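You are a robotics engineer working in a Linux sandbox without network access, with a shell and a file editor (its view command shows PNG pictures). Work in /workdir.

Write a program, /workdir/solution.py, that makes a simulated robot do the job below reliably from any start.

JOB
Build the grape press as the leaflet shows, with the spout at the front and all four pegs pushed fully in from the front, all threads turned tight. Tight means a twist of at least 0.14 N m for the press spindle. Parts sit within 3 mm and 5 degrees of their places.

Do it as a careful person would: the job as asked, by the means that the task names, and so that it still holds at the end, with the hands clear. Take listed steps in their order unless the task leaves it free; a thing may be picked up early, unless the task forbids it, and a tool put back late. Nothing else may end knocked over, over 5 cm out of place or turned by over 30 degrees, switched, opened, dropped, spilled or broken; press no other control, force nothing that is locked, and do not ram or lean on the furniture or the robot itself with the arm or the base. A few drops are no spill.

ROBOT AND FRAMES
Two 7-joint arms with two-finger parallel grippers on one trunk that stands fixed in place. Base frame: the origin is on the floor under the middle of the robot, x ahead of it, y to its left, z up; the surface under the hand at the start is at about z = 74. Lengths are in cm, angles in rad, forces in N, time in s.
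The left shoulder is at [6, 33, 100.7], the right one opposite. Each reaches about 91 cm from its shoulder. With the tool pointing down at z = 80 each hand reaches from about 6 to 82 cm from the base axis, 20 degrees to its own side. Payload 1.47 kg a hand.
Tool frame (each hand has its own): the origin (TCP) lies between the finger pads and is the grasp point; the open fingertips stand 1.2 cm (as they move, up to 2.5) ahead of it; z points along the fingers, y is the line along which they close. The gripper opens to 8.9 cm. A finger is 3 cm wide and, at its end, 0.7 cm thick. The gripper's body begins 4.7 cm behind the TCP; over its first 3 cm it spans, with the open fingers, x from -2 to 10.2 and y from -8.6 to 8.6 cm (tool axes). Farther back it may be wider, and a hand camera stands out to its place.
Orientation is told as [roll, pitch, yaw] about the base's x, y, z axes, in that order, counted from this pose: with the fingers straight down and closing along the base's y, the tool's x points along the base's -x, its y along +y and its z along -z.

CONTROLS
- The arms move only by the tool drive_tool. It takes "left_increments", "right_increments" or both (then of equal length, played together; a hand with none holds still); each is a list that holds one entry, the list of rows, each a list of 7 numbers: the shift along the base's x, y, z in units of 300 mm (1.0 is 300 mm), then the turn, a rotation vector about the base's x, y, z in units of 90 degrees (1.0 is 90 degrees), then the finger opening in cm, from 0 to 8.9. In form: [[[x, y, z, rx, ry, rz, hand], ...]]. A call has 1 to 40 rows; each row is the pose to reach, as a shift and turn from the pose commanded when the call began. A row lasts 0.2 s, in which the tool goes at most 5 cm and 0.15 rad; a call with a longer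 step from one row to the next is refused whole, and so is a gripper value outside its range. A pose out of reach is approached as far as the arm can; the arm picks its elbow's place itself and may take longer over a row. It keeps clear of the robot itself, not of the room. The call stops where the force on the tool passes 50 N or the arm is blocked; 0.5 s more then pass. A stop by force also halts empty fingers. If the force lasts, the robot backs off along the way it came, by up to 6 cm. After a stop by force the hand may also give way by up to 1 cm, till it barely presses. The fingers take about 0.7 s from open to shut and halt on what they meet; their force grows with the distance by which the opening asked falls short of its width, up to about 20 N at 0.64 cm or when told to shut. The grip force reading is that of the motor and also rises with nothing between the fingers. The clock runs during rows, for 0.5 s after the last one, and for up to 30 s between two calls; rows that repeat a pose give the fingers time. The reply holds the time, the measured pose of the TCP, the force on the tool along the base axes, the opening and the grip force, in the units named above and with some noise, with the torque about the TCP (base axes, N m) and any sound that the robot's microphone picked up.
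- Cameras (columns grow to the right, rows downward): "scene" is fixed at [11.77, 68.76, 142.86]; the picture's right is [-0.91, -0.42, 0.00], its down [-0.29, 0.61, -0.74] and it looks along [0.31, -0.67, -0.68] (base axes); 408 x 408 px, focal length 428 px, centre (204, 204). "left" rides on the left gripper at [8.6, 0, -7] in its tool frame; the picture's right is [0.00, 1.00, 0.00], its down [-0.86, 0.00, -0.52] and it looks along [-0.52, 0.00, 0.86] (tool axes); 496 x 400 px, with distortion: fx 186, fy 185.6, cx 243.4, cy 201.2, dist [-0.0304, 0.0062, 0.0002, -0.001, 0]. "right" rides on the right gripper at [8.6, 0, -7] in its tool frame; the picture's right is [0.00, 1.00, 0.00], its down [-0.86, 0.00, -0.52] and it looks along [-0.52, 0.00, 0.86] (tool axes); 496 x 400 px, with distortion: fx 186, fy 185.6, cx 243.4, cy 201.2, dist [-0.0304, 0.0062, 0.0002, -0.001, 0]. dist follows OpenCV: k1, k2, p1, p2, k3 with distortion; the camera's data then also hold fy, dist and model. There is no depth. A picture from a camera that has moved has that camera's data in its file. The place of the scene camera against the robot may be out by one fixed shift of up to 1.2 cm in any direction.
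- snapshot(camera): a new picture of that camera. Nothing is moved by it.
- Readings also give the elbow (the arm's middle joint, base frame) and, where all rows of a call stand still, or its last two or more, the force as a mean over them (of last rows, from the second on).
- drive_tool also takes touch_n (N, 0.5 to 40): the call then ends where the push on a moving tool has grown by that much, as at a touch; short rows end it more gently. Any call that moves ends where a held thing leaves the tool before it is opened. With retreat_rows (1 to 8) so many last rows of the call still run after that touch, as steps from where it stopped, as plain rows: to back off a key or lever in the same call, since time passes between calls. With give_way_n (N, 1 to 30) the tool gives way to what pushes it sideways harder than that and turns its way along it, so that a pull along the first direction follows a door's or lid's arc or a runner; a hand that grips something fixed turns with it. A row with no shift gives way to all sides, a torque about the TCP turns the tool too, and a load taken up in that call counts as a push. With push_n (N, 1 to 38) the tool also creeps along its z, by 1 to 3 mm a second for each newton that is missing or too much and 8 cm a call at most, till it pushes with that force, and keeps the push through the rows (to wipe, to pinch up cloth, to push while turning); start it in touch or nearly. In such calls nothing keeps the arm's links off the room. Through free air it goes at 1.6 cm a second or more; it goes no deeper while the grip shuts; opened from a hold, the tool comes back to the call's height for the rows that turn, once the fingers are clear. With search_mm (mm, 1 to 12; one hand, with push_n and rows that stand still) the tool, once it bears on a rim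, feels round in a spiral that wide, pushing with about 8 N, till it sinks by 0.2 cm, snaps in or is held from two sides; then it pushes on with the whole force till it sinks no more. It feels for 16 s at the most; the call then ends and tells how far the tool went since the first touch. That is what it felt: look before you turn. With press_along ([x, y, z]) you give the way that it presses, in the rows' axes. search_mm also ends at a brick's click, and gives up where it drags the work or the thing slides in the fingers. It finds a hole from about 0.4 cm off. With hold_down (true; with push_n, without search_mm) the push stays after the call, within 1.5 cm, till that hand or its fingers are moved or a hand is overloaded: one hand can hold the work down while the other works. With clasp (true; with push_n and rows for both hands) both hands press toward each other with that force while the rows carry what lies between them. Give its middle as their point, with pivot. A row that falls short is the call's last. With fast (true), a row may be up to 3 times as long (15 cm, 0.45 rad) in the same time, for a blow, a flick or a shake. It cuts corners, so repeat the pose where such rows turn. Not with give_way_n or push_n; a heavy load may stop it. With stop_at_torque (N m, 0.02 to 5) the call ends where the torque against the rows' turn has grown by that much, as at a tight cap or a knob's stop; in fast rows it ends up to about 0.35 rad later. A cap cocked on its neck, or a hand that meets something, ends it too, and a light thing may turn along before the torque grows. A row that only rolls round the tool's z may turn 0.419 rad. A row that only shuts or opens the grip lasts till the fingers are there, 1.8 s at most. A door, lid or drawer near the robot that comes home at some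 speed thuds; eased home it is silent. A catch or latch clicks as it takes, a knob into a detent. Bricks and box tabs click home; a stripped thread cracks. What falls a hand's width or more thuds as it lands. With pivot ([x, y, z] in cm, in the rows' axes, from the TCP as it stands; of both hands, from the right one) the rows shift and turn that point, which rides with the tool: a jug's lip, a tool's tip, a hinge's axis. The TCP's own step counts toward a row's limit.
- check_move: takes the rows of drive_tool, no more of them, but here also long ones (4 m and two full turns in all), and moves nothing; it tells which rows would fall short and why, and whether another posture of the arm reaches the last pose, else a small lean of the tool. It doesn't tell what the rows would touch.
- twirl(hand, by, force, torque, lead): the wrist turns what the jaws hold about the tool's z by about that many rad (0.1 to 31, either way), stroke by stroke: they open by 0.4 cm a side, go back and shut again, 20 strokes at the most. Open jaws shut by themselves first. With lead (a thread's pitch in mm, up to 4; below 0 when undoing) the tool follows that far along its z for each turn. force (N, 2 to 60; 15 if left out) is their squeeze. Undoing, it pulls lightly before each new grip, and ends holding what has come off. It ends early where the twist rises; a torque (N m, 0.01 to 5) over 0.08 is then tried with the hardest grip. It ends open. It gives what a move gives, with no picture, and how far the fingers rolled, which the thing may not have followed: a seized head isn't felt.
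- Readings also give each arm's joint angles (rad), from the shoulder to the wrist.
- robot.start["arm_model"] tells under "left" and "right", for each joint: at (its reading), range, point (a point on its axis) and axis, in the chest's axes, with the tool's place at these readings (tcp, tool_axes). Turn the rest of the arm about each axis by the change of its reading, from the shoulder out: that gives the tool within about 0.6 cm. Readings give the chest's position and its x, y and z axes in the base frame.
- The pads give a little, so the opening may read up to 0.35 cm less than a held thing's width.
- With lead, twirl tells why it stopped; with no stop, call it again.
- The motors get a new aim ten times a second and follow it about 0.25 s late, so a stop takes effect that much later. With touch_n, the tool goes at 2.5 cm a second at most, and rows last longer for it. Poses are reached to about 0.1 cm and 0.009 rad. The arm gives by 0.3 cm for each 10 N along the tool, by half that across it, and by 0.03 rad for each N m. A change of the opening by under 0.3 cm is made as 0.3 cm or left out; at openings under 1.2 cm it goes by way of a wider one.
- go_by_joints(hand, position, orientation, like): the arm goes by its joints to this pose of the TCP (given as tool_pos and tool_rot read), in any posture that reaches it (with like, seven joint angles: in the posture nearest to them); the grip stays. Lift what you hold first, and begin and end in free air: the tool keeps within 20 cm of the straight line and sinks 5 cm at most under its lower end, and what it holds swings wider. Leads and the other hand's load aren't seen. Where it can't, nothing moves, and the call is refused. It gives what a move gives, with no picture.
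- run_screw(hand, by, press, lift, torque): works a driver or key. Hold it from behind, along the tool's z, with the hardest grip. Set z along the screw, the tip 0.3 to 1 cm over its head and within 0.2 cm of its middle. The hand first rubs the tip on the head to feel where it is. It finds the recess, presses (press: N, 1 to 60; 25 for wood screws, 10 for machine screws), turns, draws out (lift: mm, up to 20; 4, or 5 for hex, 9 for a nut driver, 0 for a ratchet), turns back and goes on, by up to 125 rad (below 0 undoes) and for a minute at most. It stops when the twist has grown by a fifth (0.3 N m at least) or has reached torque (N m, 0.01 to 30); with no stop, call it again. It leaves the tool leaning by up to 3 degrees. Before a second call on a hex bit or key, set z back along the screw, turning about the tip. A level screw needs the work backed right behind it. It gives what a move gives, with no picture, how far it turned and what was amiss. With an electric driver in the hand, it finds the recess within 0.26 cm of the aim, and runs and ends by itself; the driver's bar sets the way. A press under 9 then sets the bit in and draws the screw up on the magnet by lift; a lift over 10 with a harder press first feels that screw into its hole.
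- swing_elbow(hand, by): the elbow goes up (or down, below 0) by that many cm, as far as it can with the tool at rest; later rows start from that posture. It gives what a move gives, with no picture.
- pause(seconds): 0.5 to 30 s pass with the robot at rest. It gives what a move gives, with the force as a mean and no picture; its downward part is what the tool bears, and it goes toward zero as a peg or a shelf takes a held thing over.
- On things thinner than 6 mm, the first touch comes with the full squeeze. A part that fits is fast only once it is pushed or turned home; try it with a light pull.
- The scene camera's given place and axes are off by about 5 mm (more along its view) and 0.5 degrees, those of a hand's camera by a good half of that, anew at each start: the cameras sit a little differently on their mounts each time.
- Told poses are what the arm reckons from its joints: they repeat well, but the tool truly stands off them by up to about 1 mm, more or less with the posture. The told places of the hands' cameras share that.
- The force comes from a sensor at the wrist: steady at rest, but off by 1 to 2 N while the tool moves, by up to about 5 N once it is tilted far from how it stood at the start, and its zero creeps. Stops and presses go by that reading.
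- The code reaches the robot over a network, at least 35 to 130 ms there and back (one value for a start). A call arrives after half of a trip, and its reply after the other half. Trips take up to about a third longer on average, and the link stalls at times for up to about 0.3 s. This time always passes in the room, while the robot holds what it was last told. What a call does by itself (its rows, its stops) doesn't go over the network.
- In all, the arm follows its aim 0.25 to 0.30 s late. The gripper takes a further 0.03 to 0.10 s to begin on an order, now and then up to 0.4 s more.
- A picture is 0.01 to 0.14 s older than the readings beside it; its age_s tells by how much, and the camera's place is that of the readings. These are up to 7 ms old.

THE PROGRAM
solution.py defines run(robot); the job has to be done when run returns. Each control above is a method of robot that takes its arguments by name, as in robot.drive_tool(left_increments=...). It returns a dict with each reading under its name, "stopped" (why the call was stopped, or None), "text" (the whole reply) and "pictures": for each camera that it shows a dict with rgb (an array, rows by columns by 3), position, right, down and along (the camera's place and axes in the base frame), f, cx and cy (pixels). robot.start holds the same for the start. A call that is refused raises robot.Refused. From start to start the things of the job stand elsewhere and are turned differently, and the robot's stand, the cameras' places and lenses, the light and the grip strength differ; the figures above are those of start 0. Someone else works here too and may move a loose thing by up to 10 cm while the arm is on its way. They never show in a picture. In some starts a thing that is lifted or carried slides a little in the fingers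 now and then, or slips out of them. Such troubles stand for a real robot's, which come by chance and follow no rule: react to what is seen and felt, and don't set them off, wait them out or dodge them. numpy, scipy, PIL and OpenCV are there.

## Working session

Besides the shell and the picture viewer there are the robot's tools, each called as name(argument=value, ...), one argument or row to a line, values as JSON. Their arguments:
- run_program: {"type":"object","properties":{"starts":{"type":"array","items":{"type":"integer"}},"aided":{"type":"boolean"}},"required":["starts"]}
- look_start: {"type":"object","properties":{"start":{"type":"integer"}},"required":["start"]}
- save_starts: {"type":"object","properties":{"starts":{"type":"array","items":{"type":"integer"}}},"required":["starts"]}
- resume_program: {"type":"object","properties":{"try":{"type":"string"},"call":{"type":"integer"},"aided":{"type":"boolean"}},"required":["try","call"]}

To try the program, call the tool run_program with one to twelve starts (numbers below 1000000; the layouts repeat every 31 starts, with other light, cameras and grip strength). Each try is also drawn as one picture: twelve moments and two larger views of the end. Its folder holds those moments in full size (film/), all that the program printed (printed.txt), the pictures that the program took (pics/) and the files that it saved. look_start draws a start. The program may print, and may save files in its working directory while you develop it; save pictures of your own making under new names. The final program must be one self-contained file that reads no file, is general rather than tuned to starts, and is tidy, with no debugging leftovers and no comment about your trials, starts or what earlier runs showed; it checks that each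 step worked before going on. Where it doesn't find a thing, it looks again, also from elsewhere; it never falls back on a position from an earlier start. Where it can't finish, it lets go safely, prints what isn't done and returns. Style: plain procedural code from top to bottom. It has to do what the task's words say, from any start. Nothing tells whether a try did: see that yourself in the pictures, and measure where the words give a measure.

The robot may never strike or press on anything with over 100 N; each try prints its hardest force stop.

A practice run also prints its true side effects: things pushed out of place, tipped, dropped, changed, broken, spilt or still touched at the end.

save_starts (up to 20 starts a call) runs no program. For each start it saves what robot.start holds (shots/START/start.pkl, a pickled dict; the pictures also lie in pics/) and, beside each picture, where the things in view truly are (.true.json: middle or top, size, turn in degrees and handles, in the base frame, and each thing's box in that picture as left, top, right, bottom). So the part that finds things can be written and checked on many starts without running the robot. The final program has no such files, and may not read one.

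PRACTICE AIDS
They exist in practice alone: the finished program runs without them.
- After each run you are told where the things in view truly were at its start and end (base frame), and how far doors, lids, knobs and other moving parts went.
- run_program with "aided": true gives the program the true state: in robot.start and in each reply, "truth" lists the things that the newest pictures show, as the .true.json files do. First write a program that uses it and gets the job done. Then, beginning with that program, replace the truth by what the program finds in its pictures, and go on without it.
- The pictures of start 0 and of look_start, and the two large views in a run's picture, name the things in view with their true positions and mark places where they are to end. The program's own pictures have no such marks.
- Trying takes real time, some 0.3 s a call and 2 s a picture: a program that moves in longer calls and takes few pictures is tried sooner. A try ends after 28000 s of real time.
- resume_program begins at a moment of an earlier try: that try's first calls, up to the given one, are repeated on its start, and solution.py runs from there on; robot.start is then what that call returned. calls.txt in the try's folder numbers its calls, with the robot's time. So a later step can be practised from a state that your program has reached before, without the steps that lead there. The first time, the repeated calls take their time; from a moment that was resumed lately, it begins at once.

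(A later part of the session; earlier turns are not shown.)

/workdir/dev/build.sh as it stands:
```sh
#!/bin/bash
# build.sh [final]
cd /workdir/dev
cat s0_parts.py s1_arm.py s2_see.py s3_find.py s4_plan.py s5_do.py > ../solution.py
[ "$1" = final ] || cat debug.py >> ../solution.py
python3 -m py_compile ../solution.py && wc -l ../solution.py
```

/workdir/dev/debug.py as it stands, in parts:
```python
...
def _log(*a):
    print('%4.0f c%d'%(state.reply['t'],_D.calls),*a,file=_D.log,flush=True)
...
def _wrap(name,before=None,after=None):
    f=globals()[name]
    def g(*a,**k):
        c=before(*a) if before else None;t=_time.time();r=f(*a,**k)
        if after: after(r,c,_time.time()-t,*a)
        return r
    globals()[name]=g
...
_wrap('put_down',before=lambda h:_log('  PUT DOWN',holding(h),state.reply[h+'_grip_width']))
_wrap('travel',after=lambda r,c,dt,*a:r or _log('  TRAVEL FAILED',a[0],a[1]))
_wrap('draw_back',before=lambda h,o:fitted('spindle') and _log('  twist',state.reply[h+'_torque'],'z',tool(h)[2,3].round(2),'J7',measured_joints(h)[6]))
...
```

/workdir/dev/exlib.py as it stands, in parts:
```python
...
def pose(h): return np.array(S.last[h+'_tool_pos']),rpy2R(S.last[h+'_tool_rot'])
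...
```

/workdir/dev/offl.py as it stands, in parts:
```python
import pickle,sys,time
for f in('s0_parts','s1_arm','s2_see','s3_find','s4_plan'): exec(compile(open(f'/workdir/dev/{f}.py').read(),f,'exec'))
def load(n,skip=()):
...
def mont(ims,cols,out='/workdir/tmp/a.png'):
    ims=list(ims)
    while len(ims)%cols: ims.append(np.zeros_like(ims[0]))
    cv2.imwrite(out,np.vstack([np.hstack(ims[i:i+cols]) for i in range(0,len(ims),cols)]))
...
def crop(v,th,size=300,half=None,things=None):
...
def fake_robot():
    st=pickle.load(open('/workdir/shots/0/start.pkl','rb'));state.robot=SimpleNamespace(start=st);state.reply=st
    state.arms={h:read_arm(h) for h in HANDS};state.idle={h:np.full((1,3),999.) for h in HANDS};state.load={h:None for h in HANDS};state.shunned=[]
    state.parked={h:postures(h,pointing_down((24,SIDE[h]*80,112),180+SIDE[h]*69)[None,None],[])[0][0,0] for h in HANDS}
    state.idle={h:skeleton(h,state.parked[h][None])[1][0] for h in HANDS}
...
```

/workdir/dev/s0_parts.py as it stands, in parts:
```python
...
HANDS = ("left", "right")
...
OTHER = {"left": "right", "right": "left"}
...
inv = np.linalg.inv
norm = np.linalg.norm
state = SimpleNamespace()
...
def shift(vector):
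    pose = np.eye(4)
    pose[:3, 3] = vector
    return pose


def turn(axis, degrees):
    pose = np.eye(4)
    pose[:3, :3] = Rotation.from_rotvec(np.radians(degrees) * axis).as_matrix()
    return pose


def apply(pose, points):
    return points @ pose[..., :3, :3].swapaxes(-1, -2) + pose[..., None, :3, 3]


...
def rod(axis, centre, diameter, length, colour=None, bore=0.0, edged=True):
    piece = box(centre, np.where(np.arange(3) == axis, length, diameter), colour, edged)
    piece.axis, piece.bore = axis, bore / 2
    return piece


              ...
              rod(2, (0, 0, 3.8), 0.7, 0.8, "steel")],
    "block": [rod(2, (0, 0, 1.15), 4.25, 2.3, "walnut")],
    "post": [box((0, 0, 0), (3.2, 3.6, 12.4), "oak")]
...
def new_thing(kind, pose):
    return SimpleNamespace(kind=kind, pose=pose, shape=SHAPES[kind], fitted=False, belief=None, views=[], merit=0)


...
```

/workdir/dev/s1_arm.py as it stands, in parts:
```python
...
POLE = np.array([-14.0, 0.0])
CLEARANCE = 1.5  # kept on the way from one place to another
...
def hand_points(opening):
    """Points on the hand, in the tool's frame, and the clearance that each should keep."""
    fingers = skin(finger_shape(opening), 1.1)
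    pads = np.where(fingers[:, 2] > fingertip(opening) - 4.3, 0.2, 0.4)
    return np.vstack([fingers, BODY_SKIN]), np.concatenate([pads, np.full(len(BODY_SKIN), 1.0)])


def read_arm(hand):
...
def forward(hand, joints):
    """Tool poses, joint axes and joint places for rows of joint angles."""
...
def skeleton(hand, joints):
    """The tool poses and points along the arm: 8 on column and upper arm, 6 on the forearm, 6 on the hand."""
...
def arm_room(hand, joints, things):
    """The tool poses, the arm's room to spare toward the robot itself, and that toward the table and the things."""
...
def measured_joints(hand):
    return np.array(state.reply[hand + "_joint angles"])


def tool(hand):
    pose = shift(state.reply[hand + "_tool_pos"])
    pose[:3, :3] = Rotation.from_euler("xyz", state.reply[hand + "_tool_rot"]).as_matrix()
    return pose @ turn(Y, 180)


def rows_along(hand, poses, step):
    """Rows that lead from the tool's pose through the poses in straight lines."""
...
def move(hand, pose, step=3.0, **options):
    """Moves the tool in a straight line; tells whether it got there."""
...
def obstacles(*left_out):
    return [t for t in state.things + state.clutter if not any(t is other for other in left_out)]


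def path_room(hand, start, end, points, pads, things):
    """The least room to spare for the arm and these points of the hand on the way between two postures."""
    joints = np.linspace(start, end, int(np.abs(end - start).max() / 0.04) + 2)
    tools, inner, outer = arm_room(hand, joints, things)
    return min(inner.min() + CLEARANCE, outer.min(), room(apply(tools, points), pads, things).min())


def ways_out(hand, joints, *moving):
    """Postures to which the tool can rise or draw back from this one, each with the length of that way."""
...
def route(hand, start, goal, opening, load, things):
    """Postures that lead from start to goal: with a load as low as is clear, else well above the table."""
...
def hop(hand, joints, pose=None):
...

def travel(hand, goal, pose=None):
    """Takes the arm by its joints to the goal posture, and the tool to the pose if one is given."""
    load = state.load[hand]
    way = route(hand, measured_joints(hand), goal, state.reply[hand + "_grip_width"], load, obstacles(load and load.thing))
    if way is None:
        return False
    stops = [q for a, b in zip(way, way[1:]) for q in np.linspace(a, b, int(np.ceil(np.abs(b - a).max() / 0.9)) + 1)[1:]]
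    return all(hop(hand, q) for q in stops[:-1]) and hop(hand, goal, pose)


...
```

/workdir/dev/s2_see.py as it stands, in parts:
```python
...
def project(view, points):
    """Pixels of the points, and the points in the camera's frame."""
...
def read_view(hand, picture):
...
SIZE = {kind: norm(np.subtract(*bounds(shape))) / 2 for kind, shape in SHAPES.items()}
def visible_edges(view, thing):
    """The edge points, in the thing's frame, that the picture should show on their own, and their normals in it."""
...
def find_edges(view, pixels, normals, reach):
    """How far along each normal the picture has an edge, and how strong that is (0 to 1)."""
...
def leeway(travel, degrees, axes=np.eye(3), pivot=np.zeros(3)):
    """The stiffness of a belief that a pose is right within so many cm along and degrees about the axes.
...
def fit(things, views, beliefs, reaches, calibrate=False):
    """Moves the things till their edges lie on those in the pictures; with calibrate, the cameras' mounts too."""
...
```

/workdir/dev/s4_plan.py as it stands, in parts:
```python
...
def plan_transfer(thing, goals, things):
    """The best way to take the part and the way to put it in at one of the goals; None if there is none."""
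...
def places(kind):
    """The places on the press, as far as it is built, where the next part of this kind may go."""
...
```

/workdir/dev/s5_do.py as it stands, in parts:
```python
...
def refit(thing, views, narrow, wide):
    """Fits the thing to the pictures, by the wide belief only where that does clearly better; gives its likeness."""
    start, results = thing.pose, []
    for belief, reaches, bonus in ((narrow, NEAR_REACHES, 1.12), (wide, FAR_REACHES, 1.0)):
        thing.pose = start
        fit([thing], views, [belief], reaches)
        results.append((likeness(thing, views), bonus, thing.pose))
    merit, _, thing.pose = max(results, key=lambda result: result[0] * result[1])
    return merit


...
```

```bash
cd /workdir/runs/020_start0; cut -c1-260 log.txt
```

```text
 102 c76 STOCK#1 20 44s missing [] base[ 50. -12.]0.62 beam[48. 28.]0.65 post holder[60. 17.]0.82 peg holder[35. 12.]0.75 pan[ 42. -37.]0.75 basket[ 60. -24.]0.59 leaflet[ 82. -11.]0.67 plate[ 39. -60.]0.63 post[68.  7.]0.61 post[32. 31.]0.52 spindle[70. 22.]0
 102 c76 PLAN pan 1s ('pan', array([ 42., -37.,  75.]), 'right', np.float64(1.7), 'tilt8 dir-69 cam[0.9 0.4 0. ]', 'tilt8 dir180 cam[-0. -1.  0.]', '')
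 139 c82    fit#2 pan m0.63 moved [ 0.02 -0.06  0.  ] [-0.  -0.   0.1] err[ 0.11  0.06 -0.  ] t0
 145 c86   pick pan True w 0.48
 152 c91    fit#3 pan m0.53 moved [ 0.01 -0.05 -0.14] [0.8 0.1 0.3] err[-0.05  0.11  0.05] t1
 153 c93    ~ drive_tool {'touch_n': 5} stopped in row 13 (right hand): the force on the tool changed by as much as was asked; the [] F [[-0.7, -0.5, -0.4]]
 157 c93   insert True off [-0.04 -0.1  -0.1 ] F [-0.7, -0.5, -0.4] w 0.48
 160 c96    fit#4 pan m0.49 moved [ 0.1 -0.1 -0. ] [0.3 0.3 0.5] err[ 0.07  0.08 -0.  ] t0
 160 c96   seated True [0.14 0.67]
 160 c96 PLAN basket 2s ('basket', array([ 60., -24.,  78.]), 'right', np.float64(0.1), 'tilt0 dir164 cam[ 0.9  0.5 -0. ]', 'tilt0 dir-87 cam[ 0.7  0.7 -0. ]', '')
 169 c101    fit#5 basket m0.55 moved [ 0.03 -0.06  0.  ] [-0.  0. -0.] err[0.1  0.08 0.05] t0
 175 c105   pick basket True w 1.11
 179 c109    fit#6 basket m0.39 moved [-0.02 -0.01  0.  ] [-0.7  0.3  0. ] err[ 0.05 -0.02  0.01] t1
 181 c111    ~ drive_tool {'touch_n': 5} stopped in row 15 (right hand): the force on the tool changed by as much as was asked; the [] F [[0.1, 0.2, -2.6]]
 184 c111   insert True off [ 0.08 -0.04 -0.07] F [0.1, 0.2, -2.6] w 1.11
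 187 c114    fit#7 basket m0.51 moved [ 0.09  0.   -0.  ] [-0.1  0.5  0. ] err[0.06 0.08 0.04] t0
 187 c114   seated True [0.09 0.51]
 187 c114 PLAN plate 1s ('plate', array([ 39., -60.,  76.]), 'right', np.float64(0.6), 'tilt0 dir104 cam[ 0.6 -0.8 -0. ]', 'tilt0 dir-87 cam[ 1.   0.3 -0. ]', '')
 196 c121    fit#8 plate m0.60 moved [-0.01 -0.01  0.  ] [0. 0. 0.] err[0.03 0.06 0.  ] t0
 203 c125   pick plate True w 3.15
 210 c129    fit#9 plate m0.35 moved [-0.01 -0.01  0.04] [-0.  -0.1  0. ] err[-0.02 -0.04 -0.05] t1
 212 c131    ~ drive_tool {'touch_n': 5} stopped in row 18 (right hand): the force on the tool changed by as much as was asked; the [] F [[-0.2, 0.3, 0.0]]
 216 c131   insert True off [ 0.07  0.01 -0.03] F [-0.2, 0.3, 0.0] w 3.15
 220 c134    fit#10 plate m0.67 moved [ 0.1   0.04 -0.04] [-0.1  0.1  0. ] err[ 0.06  0.02 -0.04] t0
 220 c134   seated True [0.12 0.13]
 220 c134 PLAN block 1s ('block', array([ 58., -48.,  75.]), 'right', np.float64(0.4), 'tilt0 dir-52 cam[-0.3 -0.9  0. ]', 'tilt0 dir-87 cam[ 0.5 -0.9  0. ]', '')
 230 c141    fit#11 block m0.50 moved [-0.  0.  0.] [ 0. -0.  0.] err[ 0.04  0.08 -0.05] t0
 237 c145   pick block True w 4.22
 240 c147    fit#12 block m0.70 moved [ 0.08 -0.   -0.07] [ 4.1  2.3 -0. ] err[-0.02  0.07 -0.12] t0
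 242 c149    fit#13 block m0.66 moved [-0.01  0.02  0.02] [-0. -0.  0.] err[-0.    0.05 -0.1 ] t5
 244 c151    ~ drive_tool {'touch_n': 5} stopped in row 11 (right hand): the force on the tool changed by as much as was asked; the [] F [[0.1, 0.8, -0.5]]
 248 c151   insert True off [ 0.04 -0.02  0.  ] F [0.1, 0.8, -0.5] w 4.22
 251 c154    fit#14 block m0.57 moved [ 0.03 -0.06  0.12] [2.2 1.8 0.9] err[-0.    0.06  0.07] t0
 251 c154   seated True [0.14 2.86]
 251 c154 PLAN post 8s ('post', array([32., 31., 76.]), 'left', np.float64(2.2), 'tilt30 dir-157 cam[ 0.8  0.3 -0.5]', 'tilt60 dir-0 cam[ 0.5 -0.   0.9]', '')
 273 c162    fit#15 post m0.39 moved [-0.05 -0.09 -0.  ] [ 0.  -0.  -0.2] err[-0.04  0.01 -0.  ] t90
 280 c166   pick post True w 3.59
 285 c170 REFUSED go_by_joints it found no way there; nothing moved
 287 c172 REFUSED go_by_joints it found no way there; nothing moved
 289 c174    fit#16 post m0.31 moved [-0.01 -0.   -0.1 ] [0.  0.5 0. ] err[-0.02 -0.03 -0.09] t180
 290 c176    ~ drive_tool {'touch_n': 5} stopped in row 23 (left hand): the force on the tool changed by as much as was asked; the  [] F [[0.5, -0.8, 0.8]]
 296 c176   insert True off [-0.08 -0.04 -0.11] F [0.5, -0.8, 0.8] w 3.59
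 300 c179    fit#17 post m0.52 moved [ 0.06  0.01 -0.04] [ 0.2 -0.   0. ] err[ 0.14  0.09 -0.04] t180
 300 c179   seated True [0.08 0.25]
 300 c179 PLAN post 10s ('spindle', array([70., 22., 79.]), 'left', np.float64(0.1), 'tilt0 dir32 cam[ 0. -1. -0.]', 'tilt0 dir2 cam[ 0. -1.  0.]', 'ASIDE')
 311 c180   TRAVEL FAILED left [ 0.18  0.67  0.    1.27  0.    1.21 -1.35]
 311 c180   pick spindle False w 4.77
 311 c180 PLAN post 11s ('spindle', array([70., 22., 79.]), 'left', np.float64(0.1), 'tilt0 dir32 cam[-0.  1.  0.]', 'tilt0 dir-178 cam[-0.  1.  0.]', 'ASIDE')
 325 c181   TRAVEL FAILED left [0.18 0.67 0.   1.26 0.   1.21 1.79]
 325 c181   pick spindle False w 4.77
 325 c181 PLAN post 10s ('spindle', array([70., 22., 79.]), 'left', np.float64(2.1), 'tilt0 dir32 cam[ 0. -1. -0.]', 'tilt0 dir2 cam[ 0. -1.  0.]', 'ASIDE')
 339 c182   TRAVEL FAILED left [ 0.18  0.67  0.    1.27  0.    1.21 -1.35]
 339 c182   pick spindle False w 4.77
 339 c182 PLAN post 11s ('spindle', array([70., 22., 79.]), 'left', np.float64(2.1), 'tilt0 dir32 cam[-0.  1.  0.]', 'tilt0 dir2 cam[-0.  1. -0.]', 'ASIDE')
 354 c183   TRAVEL FAILED left [0.18 0.67 0.   1.26 0.   1.21 1.79]
 354 c183   pick spindle False w 4.77
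 354 c183 PLAN post 10s ('spindle', array([70., 22., 79.]), 'left', np.float64(4.0), 'tilt60 dir18 cam[0.5 0.2 0.9]', 'tilt60 dir63 cam[0.2 0.4 0.9]', 'ASIDE')
 368 c184   TRAVEL FAILED left [ 0.38  0.38  0.02  2.2  -2.03  0.7   2.55]
 368 c184   pick spindle False w 3.63
 368 c184 PLAN post 10s ('spindle', array([70., 22., 79.]), 'left', np.float64(4.0), 'tilt75 dir-88 cam[ 0.  -0.3  1. ]', 'tilt75 dir-43 cam[ 0.2 -0.2  1. ]', 'ASIDE')
 382 c185   TRAVEL FAILED left [-0.33  1.11 -0.    1.15  1.19  1.62 -2.31]
 382 c185   pick spindle False w 3.63
 382 c185 PLAN post 10s ('spindle', array([70., 22., 79.]), 'left', np.float64(4.1), 'tilt0 dir32 cam[ 0. -1. -0.]', 'tilt0 dir-178 cam[ 0. -1. -0.]', 'ASIDE')
 396 c186   TRAVEL FAILED left [ 0.18  0.67  0.    1.27  0.    1.21 -1.35]
 396 c186   pick spindle False w 4.85
 396 c186 PLAN post 9s ('spindle', array([70., 22., 79.]), 'left', np.float64(4.1), 'tilt0 dir32 cam[-0.  1.  0.]', 'tilt0 dir2 cam[-0.  1. -0.]', 'ASIDE')
 408 c187   TRAVEL FAILED left [0.18 0.67 0.   1.26 0.   1.21 1.79]
 408 c187   pick spindle False w 4.85
 408 c187 PLAN post 10s ('spindle', array([70., 22., 79.]), 'left', np.float64(4.4), 'tilt60 dir-6 cam[ 0.5 -0.   0.9]', 'tilt60 dir-6 cam[ 0.5 -0.   0.9]', 'ASIDE')
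 422 c188   TRAVEL FAILED left [ 0.26  0.58  0.01  2.45  0.19 -0.94 -0.03]
 422 c188   pick spindle False w 3.63
 422 c188 PLAN post 10s ('spindle', array([70., 22., 79.]), 'left', np.float64(6.0), 'tilt60 dir18 cam[0.5 0.2 0.9]', 'tilt60 dir63 cam[0.2 0.4 0.9]', 'ASIDE')
 436 c189   TRAVEL FAILED left [ 0.38  0.38  0.02  2.2  -2.03  0.7   2.55]
 436 c189   pick spindle False w 3.63
 436 c189   TRAVEL FAILED left [-1.21  0.11  0.    1.47  0.    1.56 -0.  ]
 436 c189 END real 597
```

```bash
cd /workdir/dev; sed -i "s/for f in('s0_parts','s1_arm','s2_see','s3_find','s4_plan')/for f in('s0_parts','s1_arm','s2_see','s3_find','s4_plan','s5_do')/" offl.py; cat >> offl.py <<'E'
import glob
def load_dump(run,n):
    f=glob.glob(f'/workdir/runs/{run}/d{n:03d}_*.pkl')[0];d=pickle.load(open(f,'rb'));fake_robot()
    state.things=[]
    for k,p,ft,b in d['things']:
        t=new_thing(k,p);t.fitted=ft;t.belief=b;t.merit=.6;state.things.append(t)
    state.clutter=[new_thing(k,p) for k,p in d['clutter']];state.mounts=d['mounts'];state.tints=d['tints'];state.table=d['table']
    V=[]
    for h,p,r,t in d.get('views',[]):
        state.reply=r;v=read_view(h,p);v.rgb=p['rgb'];v.truth=t;V.append(v)
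    state.reply=d['reply'];state.opening={h:state.reply[h+'_grip_width'] for h in HANDS}
    th=None
    if 'end' in d: th=min(state.things,key=lambda t:np.abs(t.pose-d['end']).sum())
    return d,V,th
E
cat > t8.py <<'E'
exec(open('/workdir/dev/offl.py').read())
d,V,th=load_dump('020_start0',17);h='left';q=measured_joints(h);print(q,tool(h)[:3,3])
things=obstacles();pts,pads=hand_points(5.2)
def inner(q):
    tools, points = skeleton(h, q[None])
    return (norm(points[:, 4:, None] - state.idle[OTHER[h]], axis=-1).min() - 18.5, norm(points[:, 13:, None] - points[:, None, :8], axis=-1).min() - 15.5,norm(points[..., :2] - POLE, axis=-1).min() - 17)
print(inner(q),path_room(h,q,q,pts,pads,things))
for l,s in ways_out(h,q,pts,pads,things): print(l,s[-1],np.round(inner(s[-1]),1),path_room(h,s[-1],s[-1],pts,pads,things))
E
python3 t8.py; sed -n 166,176p ../runs/020_start0/calls.txt | cut -c1-330
```

```text
[ 2.51  1.03 -1.45  2.58  0.28  0.01  1.09] [42.15 -1.26 90.7 ]
(np.float64(16.57294311539834), np.float64(14.624444300876515), np.float64(-2.4688669731546344)) -0.9688669731546344
0 [ 2.51  1.03 -1.45  2.58  0.28  0.01  1.09] [16.6 14.6 -2.5] -0.9688669731546344
4 [ 2.58  1.07 -1.54  2.55  0.55  0.12  0.79] [17.1 15.3 -2.5] -0.9823214659853008
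9 [ 2.63  1.14 -1.67  2.5   0.71  0.27  0.57] [17.3 16.5 -2.7] -1.1686151352835061
8 [ 2.66  1.1  -1.54  2.58  0.57  0.16  0.82] [16.2 14.6 -2.1] -0.6289200989257839
13 [ 2.79  1.25 -1.68  2.57  0.74  0.37  0.64] [15.7 15.  -2. ] -0.5490639393519015
19 [ 2.88  1.39 -1.85  2.53  0.75  0.6   0.57] [15.5 15.7 -2.2] -0.6883508235951794
26 [ 2.94  1.44 -2.03  2.46  0.62  0.79  0.57] [15.8 17.4 -2.5] -1.0278110854238722
12 [ 2.65  1.08 -1.54  2.62  0.6   0.12  0.78] [17.7 13.8 -1.8] -0.29372038994956284
17 [ 2.79  1.24 -1.69  2.64  0.85  0.31  0.52] [19.  13.1 -1.1] 0.4174954721709181
23 [ 2.88  1.45 -1.88  2.66  0.94  0.58  0.35] [21.1 12.7 -0.4] 1.0527100883201506
30 [ 2.9   1.58 -2.11  2.64  0.85  0.79  0.26] [23.6 13.   0.1] 1.5543431946722386
38 [ 2.93  1.58 -2.36  2.57  0.65  0.94  0.23] [26.8 14.8  1.2] 2.706976135806169
166 279.7 s drive_tool
167 281.5 s go_by_joints
168 283.2 s go_by_joints
169 285.1 s go_by_joints
170 287.1 s drive_tool
171 288.6 s drive_tool
172 288.7 s snapshot
173 290.3 s drive_tool
174 295.8 s drive_tool
175 297.0 s drive_tool
176 299.6 s drive_tool
```

```bash
cd /workdir/dev; cat > t8.py <<'E'
exec(open('/workdir/dev/offl.py').read())
d,V,th=load_dump('020_start0',15);h='left'
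p=plan_transfer(th,places('post'),obstacles(th));print(p.take.joints,p.place.joints)
load=SimpleNamespace(thing=th,pose=inv(p.take.grip.pose))
way=route(h,p.take.joints[2],p.place.joints[0],3.6,load,obstacles(th))
stops = [q for a, b in zip(way, way[1:]) for q in np.linspace(a, b, int(np.ceil(np.abs(b - a).max() / 0.9)) + 1)[1:]]
for q in [way[0]]+stops: print(q,forward(h,q[None])[0][0,:3,3],arm_room(h,q[None],[])[1])
d,V,th=load_dump('020_start0',16);print(measured_joints(h))
E
python3 t8.py; grep -h -A12 -i "go_by_joints" ../runs/018_start0/printed.txt | head -5; cat ../runs/018_start*/printed.txt | grep -c failed
```

```text
[[-0.09  0.05 -0.01  2.39  0.15  1.21  0.2 ]
 [-0.07  0.11  0.    2.54  0.19  1.    0.18]
 [-0.07 -0.   -0.    2.53  0.18  1.12  0.2 ]] [[ 1.14  0.46  0.01  2.09  1.54 -0.91 -0.7 ]
 [ 1.14  0.6  -0.01  2.13  1.41 -0.92 -0.48]
 [ 1.26  0.46  0.02  2.21  1.57 -0.99 -0.55]]
[-0.07 -0.   -0.    2.53  0.18  1.12  0.2 ] [32.44 31.61 81.44] [11.48]
[-0.08 -0.1  -0.    2.49  0.16  1.25  0.22] [32.44 31.61 85.44] [11.43]
[ 0.33  0.04  0.    2.31  0.7   0.53 -0.21] [53.12 13.05 90.49] [20.38]
[ 0.73  0.17  0.    2.13  1.23 -0.2  -0.64] [58.8   1.26 99.57] [21.]
[ 1.13  0.31  0.01  1.95  1.77 -0.93 -1.07] [ 48.24  -1.42 102.26] [13.47]
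[ 1.14  0.46  0.01  2.09  1.54 -0.91 -0.7 ] [48.24 -1.42 93.26] [13.66]
[ 2.31  1.15 -1.38  2.35  1.13  0.1   0.27]
0
```

```bash
cd /workdir/dev; cat > exp.sh <<'E'
#!/bin/bash
# exp.sh file : modules + experiment
cd /workdir/dev; cat s0_parts.py s1_arm.py s2_see.py s3_find.py s4_plan.py s5_do.py $1 > ../solution.py; python3 -m py_compile ../solution.py
E
chmod +x exp.sh; cat > e1.py <<'E'
def run(robot):
    np.set_printoptions(precision=2,suppress=True)
    state.robot, state.reply = robot, robot.start
    state.arms = {hand: read_arm(hand) for hand in HANDS};state.opening={h:0. for h in HANDS}
    h='left'
    def go(q,like=True):
        q=np.array(q);pose=forward(h,q[None])[0][0]
        angles = Rotation.from_matrix((pose @ turn(Y, 180))[:3, :3]).as_euler("xyz")
        try:
            state.reply=robot.go_by_joints(hand=h, position=pose[:3, 3].tolist(), orientation=angles.tolist(), **({'like':q.tolist()} if like else {}))
            print('ok',q,measured_joints(h)-q)
        except robot.Refused as e:
            print('REF',q,str(e)[:100]); print(robot.check_move(left_increments=[rows_along(h,[pose],5)])['text'][:300])
    go([-0.08,-0.1,0,2.49,0.16,1.25,0.22]);go([0.33,0.04,0,2.31,0.7,0.53,-0.21]);go([0.73,0.17,0,2.13,1.23,-0.2,-0.64])
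    a=np.array([0.73,0.17,0,2.13,1.23,-0.2,-0.64]);b=np.array([1.13,0.31,0.01,1.95,1.77,-0.93,-1.07])
    for s in (.25,.5,.75,1): go(a+s*(b-a))
    go([1.14,0.46,0.01,2.09,1.54,-0.91,-0.7])
    go([1.14,0.46,0.01,2.09,1.54-np.pi,0.91,-0.7+np.pi])
E
./exp.sh e1.py
```

```text
(no output)
```

resume_program(
  try="020_start0",
  call=166,
)

```text
start 0: the program ran to its end; ended at 290 s after 10 calls; force stops 0; side effects: wp post0 is still touched; picture: runs/021_start0/film.png
truly, at the start (base frame, cm): must pan middle [41.7, -36.9, 75.0], turned 21.0 degrees; grape basket middle [60.1, -24.4, 77.7], turned -32.0 degrees; pressing plate middle [39.0, -60.3, 76.1], turned -150.0 degrees; thrust block middle [57.7, -48.0, 75.2], turned -55.0 degrees; press beam middle [48.2, 27.5, 75.9], turned 86.0 degrees; press post middle [31.5, 31.2, 75.6], turned -67.0 degrees; walnut peg middle [37.4, 18.7, 76.5], turned -122.0 degrees; walnut peg middle [32.5, 10.9, 76.5], turned -122.0 degrees; press post middle [68.4, 6.6, 75.6], turned 179.0 degrees; walnut peg middle [35.0, 14.8, 76.5], turned -122.0 degrees; walnut peg middle [30.1, 7.0, 76.5], turned -122.0 degrees; press spindle middle [69.6, 21.4, 78.8], turned 92.0 degrees; peg holder middle [34.6, 12.4, 75.3], turned -122.0 degrees; post holder middle [59.5, 17.0, 75.9], turned -90.0 degrees
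truly, at the end (base frame, cm): must pan middle [48.8, -12.1, 81.0], turned -88.0 degrees; grape basket middle [50.1, -12.0, 84.1], turned -16.0 degrees; pressing plate middle [50.3, -12.0, 87.7], turned -81.0 degrees; thrust block middle [50.3, -12.0, 90.2], turned -5.0 degrees; press beam middle [48.2, 27.5, 75.9], turned 86.0 degrees; press post middle [49.9, -1.8, 92.2], turned -90.0 degrees; walnut peg middle [37.4, 18.7, 76.5], turned -122.0 degrees; walnut peg middle [32.5, 10.9, 76.5], turned -122.0 degrees; press post middle [68.4, 6.6, 75.6], turned 179.0 degrees; walnut peg middle [35.0, 14.8, 76.5], turned -122.0 degrees; walnut peg middle [30.1, 7.0, 76.5], turned -122.0 degrees; press spindle middle [69.6, 21.4, 78.8], turned 92.0 degrees; peg holder middle [34.6, 12.4, 75.3], turned -122.0 degrees; post holder middle [59.5, 17.0, 75.9], turned -90.0 degrees; press leaflet middle [84.9, -11.4, 87.3], turned -92.0 degrees
ok [-0.08 -0.1   0.    2.49  0.16  1.25  0.22] [-0.01  0.    0.01  0.    0.    0.   -0.01]
ok [ 0.33  0.04  0.    2.31  0.7   0.53 -0.21] [-0.21  0.    0.21  0.   -0.01 -0.    0.01]
ok [ 0.73  0.17  0.    2.13  1.23 -0.2  -0.64] [ 0.01 -0.01 -0.02  0.02 -0.11  0.01  0.1 ]
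ok [ 0.83  0.21  0.    2.08  1.36 -0.38 -0.75] [-0.02 -0.    0.01  0.01 -0.04 -0.    0.03]
ok [ 0.93  0.24  0.01  2.04  1.5  -0.56 -0.85] [-0.03 -0.    0.03  0.01 -0.01 -0.01  0.01]
ok [ 1.03  0.28  0.01  1.99  1.64 -0.75 -0.96] [ 0.   -0.   -0.01  0.01 -0.01  0.01  0.01]
ok [ 1.13  0.31  0.01  1.95  1.77 -0.93 -1.07] [-0.04 -0.    0.04  0.   -0.01 -0.01  0.01]
ok [ 1.14  0.46  0.01  2.09  1.54 -0.91 -0.7 ] [-0.02  0.01  0.02 -0.   -0.01 -0.02  0.01]
REF [ 1.14  0.46  0.01  2.09 -1.6   0.91  2.44] it found no way there; nothing moved
every row is in reach
```

```bash
cd /workdir/dev; cat > show.py <<'E'
exec(open('/workdir/dev/offl.py').read())
ims=[]
for a in sys.argv[2:]:
    n,*h=a.split(':');d,V,th=load_dump(sys.argv[1],int(n));ims.append(crop(V[-1],th,400,float(h[0]) if h else SIZE[th.kind]*1.3+1))
mont(ims,4)
E
python3 show.py 020_start0 12 13 14 9 16 15 6 3
```

```text
(no output)
```

View /workdir/tmp/a.png

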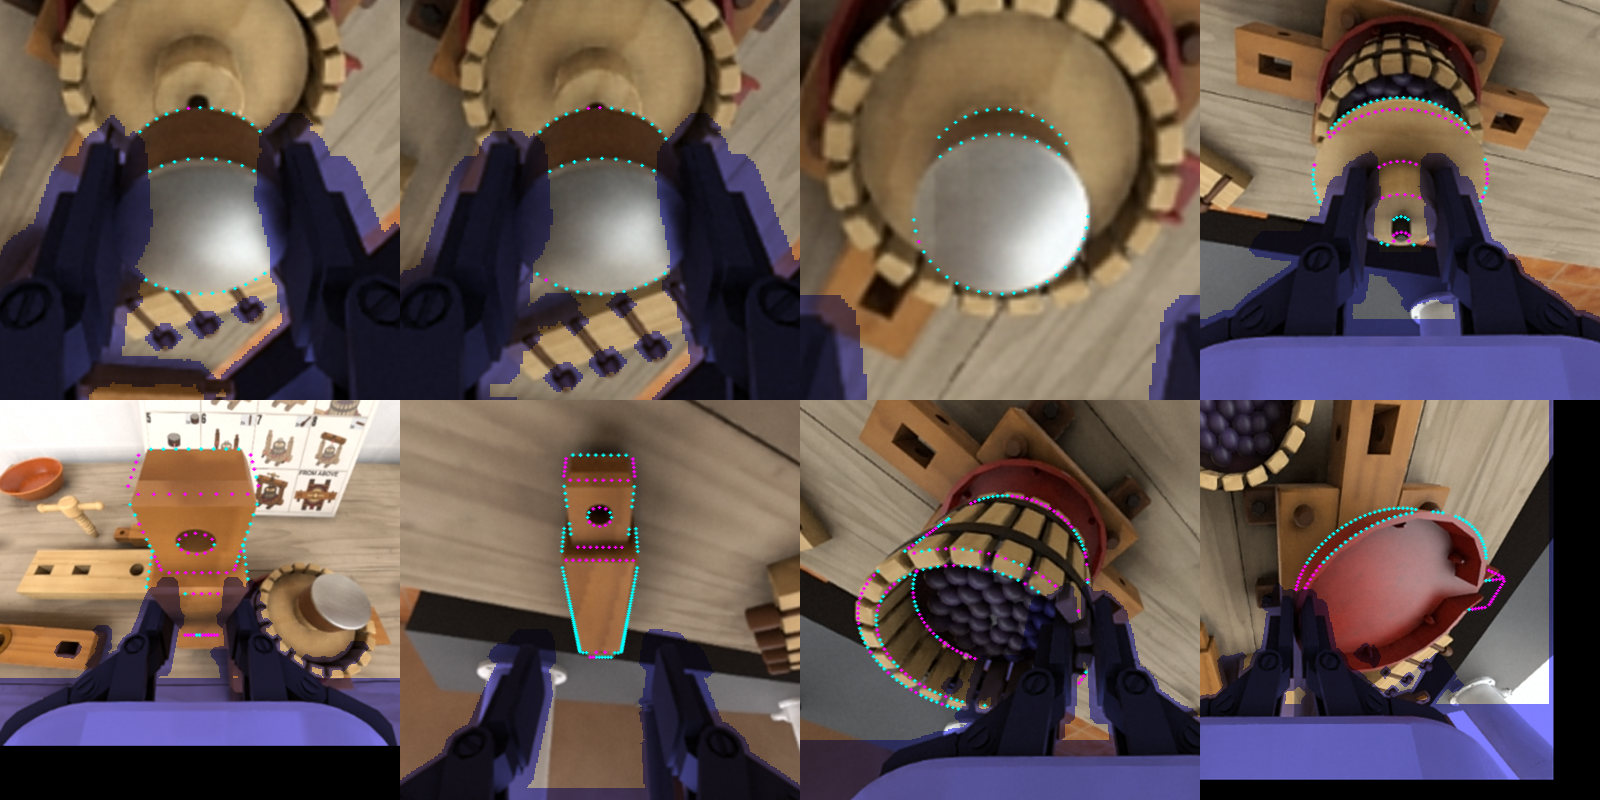

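```bash
cd /workdir/dev; python3 - <<'E'
def sub(f,a,b,n=1):
    s=open(f).read(); assert a in s,(f,a); open(f,'w').write(s.replace(a,b) if n==0 else s.replace(a,b,n))
s=open('s1_arm.py').read()
a=s.index('def hop');b=s.index('def travel')
s=s[:a]+'''def hop(hand, joints, pose=None, splits=2):
    """Goes by the joints to a posture nearby; where that is refused, in halves, and at last in a straight line."""
    pose = forward(hand, joints[None])[0][0] if pose is None else pose
    angles = Rotation.from_matrix((pose @ turn(Y, 180))[:3, :3]).as_euler("xyz")
    try:
        state.reply = state.robot.go_by_joints(hand=hand, position=pose[:3, 3].tolist(),
                                               orientation=angles.tolist(), like=joints.tolist())
    except state.robot.Refused:
        if splits == 0:
            return move(hand, pose)
        return hop(hand, (measured_joints(hand) + joints) / 2, None, splits - 1) and hop(hand, joints, pose, splits - 1)
    return not state.reply["stopped"]


'''+s[b:]
s=s.replace("np.abs(b - a).max() / 0.9))","np.abs(b - a).max() / 0.7))")
s=s.replace("    return min(inner.min() + CLEARANCE, outer.min(),","    return min(inner.min() - min(0, inner[0], inner[-1]) + CLEARANCE, outer.min(),")
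open('s1_arm.py','w').write(s)
sub('s5_do.py','NEAR_REACHES, 1.12)','NEAR_REACHES, 1.25)')
sub('debug.py',"_wrap('travel',","_wrap('hop',after=lambda r,c,dt,h,q,*a:np.abs((measured_joints(h)-q)@np.array([[1,0,1,0,0,0,0],[0,1,0,0,0,0,0],[0,0,0,1,0,0,0],[0,0,0,0,0,1,0],[0,0,0,0,1,0,1]]).T).max()>.25 and _log('  HOP OFF',q,measured_joints(h)))\n_wrap('travel',")
E
cat > t8.py <<'E'
exec(open('/workdir/dev/offl.py').read())
D=[]
for n in (11,12,14):
    d,V,th=load_dump('020_start0',n);D.append((V[0],th,list(state.things),[t for t in V[0].truth if t['name']=='thrust block'][0]['centre']))
for dia in (4.2,4.25,4.3):
  for h in (2.3,2.4,2.5):
    o=[]
    for v,th,T,c in D:
        state.things=T;th.shape=[rod(2,(0,0,h/2),dia,h,'walnut')];th.pose=shift(np.array(c)-1.2*Z)
        fit([th],[v],[leeway((.2,.2,.03),.05)],(5,4,3,2.5))
        p,nn=visible_edges(v,th);off,st=find_edges(v,project(v,apply(th.pose,p))[0],nn,3);o.append(np.sqrt(np.average(off**2,weights=st)))
    print(dia,h,np.round(o,2))
E
python3 t8.py
```

```text
4.2 2.3 [0.68 0.68 0.7 ]
4.2 2.4 [0.75 0.6  0.75]
4.2 2.5 [0.85 1.09 0.75]
4.25 2.3 [0.57 0.77 0.54]
4.25 2.4 [0.66 0.67 0.55]
4.25 2.5 [0.79 1.25 0.68]
4.3 2.3 [0.49 0.64 0.45]
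4.3 2.4 [0.64 0.74 0.67]
4.3 2.5 [0.87 1.03 0.84]
```

```bash
cd /workdir/dev; sed -i 's/rod(2, (0, 0, 1.15), 4.25, 2.3, "walnut")/rod(2, (0, 0, 1.17), 4.3, 2.34, "walnut")/' s0_parts.py; ./build.sh
```

```text
1617 ../solution.py
```

run_program(
  starts=[0,7],
  aided=true,
)

```text
start 0: the program ran to its end; ended at 811 s after 490 calls; force stops 0; side effects: none; picture: runs/022_start0/film.png
truly, at the start (base frame, cm): must pan middle [41.7, -36.9, 75.0], turned 21.0 degrees; grape basket middle [60.1, -24.4, 77.7], turned -32.0 degrees; pressing plate middle [39.0, -60.3, 76.1], turned -150.0 degrees; thrust block middle [57.7, -48.0, 75.2], turned -55.0 degrees; press beam middle [48.2, 27.5, 75.9], turned 86.0 degrees; press post middle [31.5, 31.2, 75.6], turned -67.0 degrees; walnut peg middle [37.4, 18.7, 76.5], turned -122.0 degrees; walnut peg middle [32.5, 10.9, 76.5], turned -122.0 degrees; press post middle [68.4, 6.6, 75.6], turned 179.0 degrees; walnut peg middle [35.0, 14.8, 76.5], turned -122.0 degrees; walnut peg middle [30.1, 7.0, 76.5], turned -122.0 degrees; press spindle middle [69.6, 21.4, 78.8], turned 92.0 degrees; peg holder middle [34.6, 12.4, 75.3], turned -122.0 degrees; post holder middle [59.5, 17.0, 75.9], turned -90.0 degrees
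truly, at the end (base frame, cm): must pan middle [48.7, -12.0, 81.0], turned -89.0 degrees; grape basket middle [50.0, -11.8, 84.1], turned -20.0 degrees; pressing plate middle [50.0, -11.7, 87.7], turned -92.0 degrees; thrust block middle [49.9, -11.7, 90.2], turned -11.0 degrees; press beam middle [48.2, 27.5, 75.9], turned 86.0 degrees; press post middle [50.0, -1.5, 86.2], turned 90.0 degrees; walnut peg middle [37.6, 18.8, 76.5], turned -123.0 degrees; walnut peg middle [32.6, 11.0, 76.5], turned -123.0 degrees; press post middle [50.0, -22.5, 86.2], turned 90.0 degrees; walnut peg middle [49.4, -1.5, 78.1], turned -90.0 degrees; walnut peg middle [30.1, 7.2, 76.5], turned -123.0 degrees; press spindle middle [66.2, 41.2, 78.9], turned 92.0 degrees
Not done: fitting peg, peg, beam, peg, peg, spindle and tightening the spindle.

start 7: the program ran to its end; ended at 1341 s after 752 calls; force stops 0; side effects: none; picture: runs/022_start7/film.png
truly, at the start (base frame, cm): must pan middle [38.6, -27.7, 75.0], turned 106.0 degrees; grape basket middle [57.4, -29.6, 77.7], turned -90.0 degrees; pressing plate middle [45.0, -48.1, 76.1], turned 109.0 degrees; thrust block middle [60.6, -18.7, 75.2], turned -81.0 degrees; press beam middle [48.0, 22.8, 75.9], turned -90.0 degrees; press post middle [35.1, -6.1, 75.6], turned -13.0 degrees; walnut peg middle [31.1, 25.8, 76.5], turned -92.0 degrees; walnut peg middle [30.8, 16.6, 76.5], turned -92.0 degrees; press post middle [34.9, 38.0, 75.6], turned 125.0 degrees; walnut peg middle [31.0, 21.2, 76.5], turned -92.0 degrees; walnut peg middle [30.6, 12.0, 76.5], turned -92.0 degrees; press spindle middle [67.9, -1.0, 75.3], turned 97.0 degrees; peg holder middle [31.9, 18.9, 75.3], turned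 -92.0 degrees; post holder middle [59.5, 22.0, 75.9], turned -90.0 degrees
truly, at the end (base frame, cm): must pan middle [48.7, -7.1, 81.0], turned -91.0 degrees; grape basket middle [50.0, -7.1, 84.1], turned -68.0 degrees; pressing plate middle [50.1, -7.1, 87.7], turned 156.0 degrees; thrust block middle [50.2, -7.2, 90.2], turned -65.0 degrees; press beam middle [48.0, 22.8, 75.9], turned -90.0 degrees; press post middle [50.0, -17.5, 86.2], turned 90.0 degrees; walnut peg middle [49.4, -17.4, 78.1], turned -90.0 degrees; walnut peg middle [30.8, 16.3, 76.5], turned -91.0 degrees; press post middle [50.1, 3.4, 86.2], turned -90.0 degrees; walnut peg middle [31.0, 20.9, 76.5], turned -91.0 degrees; walnut peg middle [46.5, 3.6, 77.8], turned -74.0 degrees; press spindle middle [60.3, 48.1, 75.3], turned 140.0 degrees
Not done: fitting peg, peg, beam, peg, peg, spindle and tightening the spindle.
```

```bash
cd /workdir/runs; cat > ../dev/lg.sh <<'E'
#!/bin/bash
# lg.sh run [from-pattern] : compact log
sed -e 's/np.float64//g; s/array//g; s/stopped in row \([0-9]*\) ([a-z]* hand): the force on the tool changed by as much as was asked; the */touch@\1/; s/drive_tool //; s/  */ /g' /workdir/runs/$1/log.txt | sed -n "/${2:-.}/,\$p" | cut -c1-${3:-200}
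E
chmod +x ../dev/lg.sh; ../dev/lg.sh 022_start0 "'spindle'" | head -70
```

```text
 318 c199 PLAN post 9s ('spindle', ([70., 22., 79.]), 'left', (0.1), 'tilt0 dir28 cam[ 0. -1. -0.]', 'tilt0 dir3 cam[ 0. -1. 0.]', 'ASIDE')
 345 c210 fit#17 spindle m0.56 moved [-0.05 -0.14 -0. ] [ 0. -0. -0.2] err[-0.05 0.03 0.05] t0
 353 c214 pick spindle True w 3.18
 354 c216 fit#18 spindle m0.42 moved [-0.09 0.56 -0.39] [2.4 2. 0.2] err[-0.11 0.53 -0.35] t0
 358 c218 insert True off [-0.02 -0.04 -0.31] F [0.3, 0.5, 0.5] w 3.18
 360 c221 fit#19 spindle m0.55 moved [ 0.23 -0.82 -0. ] [ 0. -0. -0.3] err[ 0.02 -0.19 -0.05] t1
 360 c221 seated False [0.91 0.19]
 360 c221 PLAN post 4s ('post', ([68., 7., 76.]), 'left', (3.2), 'tilt30 dir-91 cam[ 0. 0.9 -0.5]', 'tilt60 dir-0 cam[ 0.5 -0. 0.9]', '')
 378 c231 fit#20 post m0.41 moved [ 0.07 -0.04 -0. ] [-0. -0. -0.5] err[ 0.06 0.05 -0. ] t90
 386 c235 pick post True w 3.59
 399 c242 fit#21 post m0.39 moved [-0.47 -0.01 -0.48] [0.1 4.7 0.1] err[-0.57 -0.02 -0.37] t0
 402 c244 ~ {'touch_n': 5} touch@8c [] F [[-0.2, 0.5, 1.0]]
 421 c245 insert False off [-0.05 0.51 2.77] F [-2.4, -2.6, 7.4] w 3.59
 422 c246 PUT DOWN True 3.59
 428 c251 fit#22 post m0.22 moved [ 0.28 -0.22 0.45] [-3. -2.3 -0.3] err[ 0.06 0.02 -0.28] t4
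 432 c253 insert True off [ 0. -0.02 -0.28] F [-0.4, 0.8, -0.2] w 3.59
 435 c255 FORGET post [ 51. -45. 83.]
 540 c332 STOCK#23 19 11s missing [] beam[48. 28.]0.65 post holder[60. 17.]0.81 peg holder[35. 12.]0.74 leaflet[ 82. -11.]0.66 spindle[66. 41.]0.55 peg[33. 11.]0.59 peg[35. 15.]0.58 peg[30. 7.]0.58 pe
 540 c332 PLAN post 5s ('post', ([ 51., -45., 84.]), 'right', (0.3), 'tilt15 dir-46 cam[ 0.7 -0.7 0.3]', 'tilt15 dir-0 cam[ 1. -0. 0.3]', '')
 567 c339 fit#24 post m0.29 moved [-0.02 -0.02 -0. ] [0. 0. 0.3] err[ 0.1 0.03 -0. ] t0
 568 c341 ~ {'touch_n': 6} touch@10[] F [[0.1, 0.1, 0.1]]
 574 c343 pick post False w 5.22
 681 c423 STOCK#25 20 8s missing [] beam[48. 28.]0.65 post holder[60. 17.]0.81 peg holder[35. 13.]0.74 leaflet[ 82. -11.]0.66 spindle[66. 41.]0.55 peg[33. 11.]0.59 peg[35. 15.]0.58 peg[30. 7.]0.58 peg
 681 c423 PLAN post 4s ('post', ([ 51., -45., 84.]), 'right', (0.3), 'tilt30 dir135 cam[ 0.6 -0.6 -0.5]', 'tilt30 dir180 cam[ 0.9 -0. -0.5]', '')
 706 c429 fit#26 post m0.55 moved [-0.2 0.09 -0. ] [ 0. -0. 0.2] err[-0.07 0.16 -0. ] t0
 712 c433 pick post True w 3.59
 715 c436 fit#27 post m0.64 moved [-0.01 -0.03 -0.03] [-0.1 -0.9 -0.1] err[-0.14 0.06 0. ] t0
 716 c438 ~ {'touch_n': 5} touch@23[] F [[-0.6, -1.7, 0.3]]
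 722 c438 insert True off [ 0. -0.02 0.04] F [-0.6, -1.7, 0.3] w 3.59
 725 c441 fit#28 post m0.55 moved [-0.09 -0.04 0.02] [ 0.2 0.2 -0. ] err[-0.03 0.05 0.01] t0
 725 c441 seated True [0.1 0.27]
 725 c441 PLAN peg 9s ('peg', ([35., 15., 76.]), 'right', (1.6), 'tilt15 dir-120 cam[-0.8 0.5 -0. ]', 'tilt45 dir-90 cam[-1. 0. -0.]', '')
 743 c449 fit#29 peg m0.35 moved [ 0. 0.01 -0.07] [ 0. 0.1 -0.2] err[ 0.02 0.22 -0.1 ] t90
 750 c453 pick peg True w 1.81
 753 c457 fit#30 peg m0.07 moved [ 0.18 -0.07 -0.04] [ 0. 0.2 -0.2] err[ 0.03 -0.08 -0.03] t90
 760 c459 insert True off [ 0. -0.01 -0.03] F [-0.9, -1.6, -0.1] w 1.81
 762 c462 fit#31 peg m0.32 moved [-0.07 -0. -0.06] [ 0. -0.2 -0.1] err[0.02 0.09 0.02] t93
 762 c462 seated True [0.09 0.44]
 778 c470 fit#32 peg m0.00 moved [0. 0. 0.] [0. 0. 0.] err[-0.12 0.09 0.1 ] t90
 788 c477 fit#33 peg m0.00 moved [0. 0. 0.] [0. 0. 0.] err[-0.12 0.09 0.1 ] t90
 799 c484 fit#34 peg m0.00 moved [0. 0. 0.] [0. 0. 0.] err[-0.12 0.09 0.1 ] t90
 799 c484 home False
 811 c490 END real 902
```

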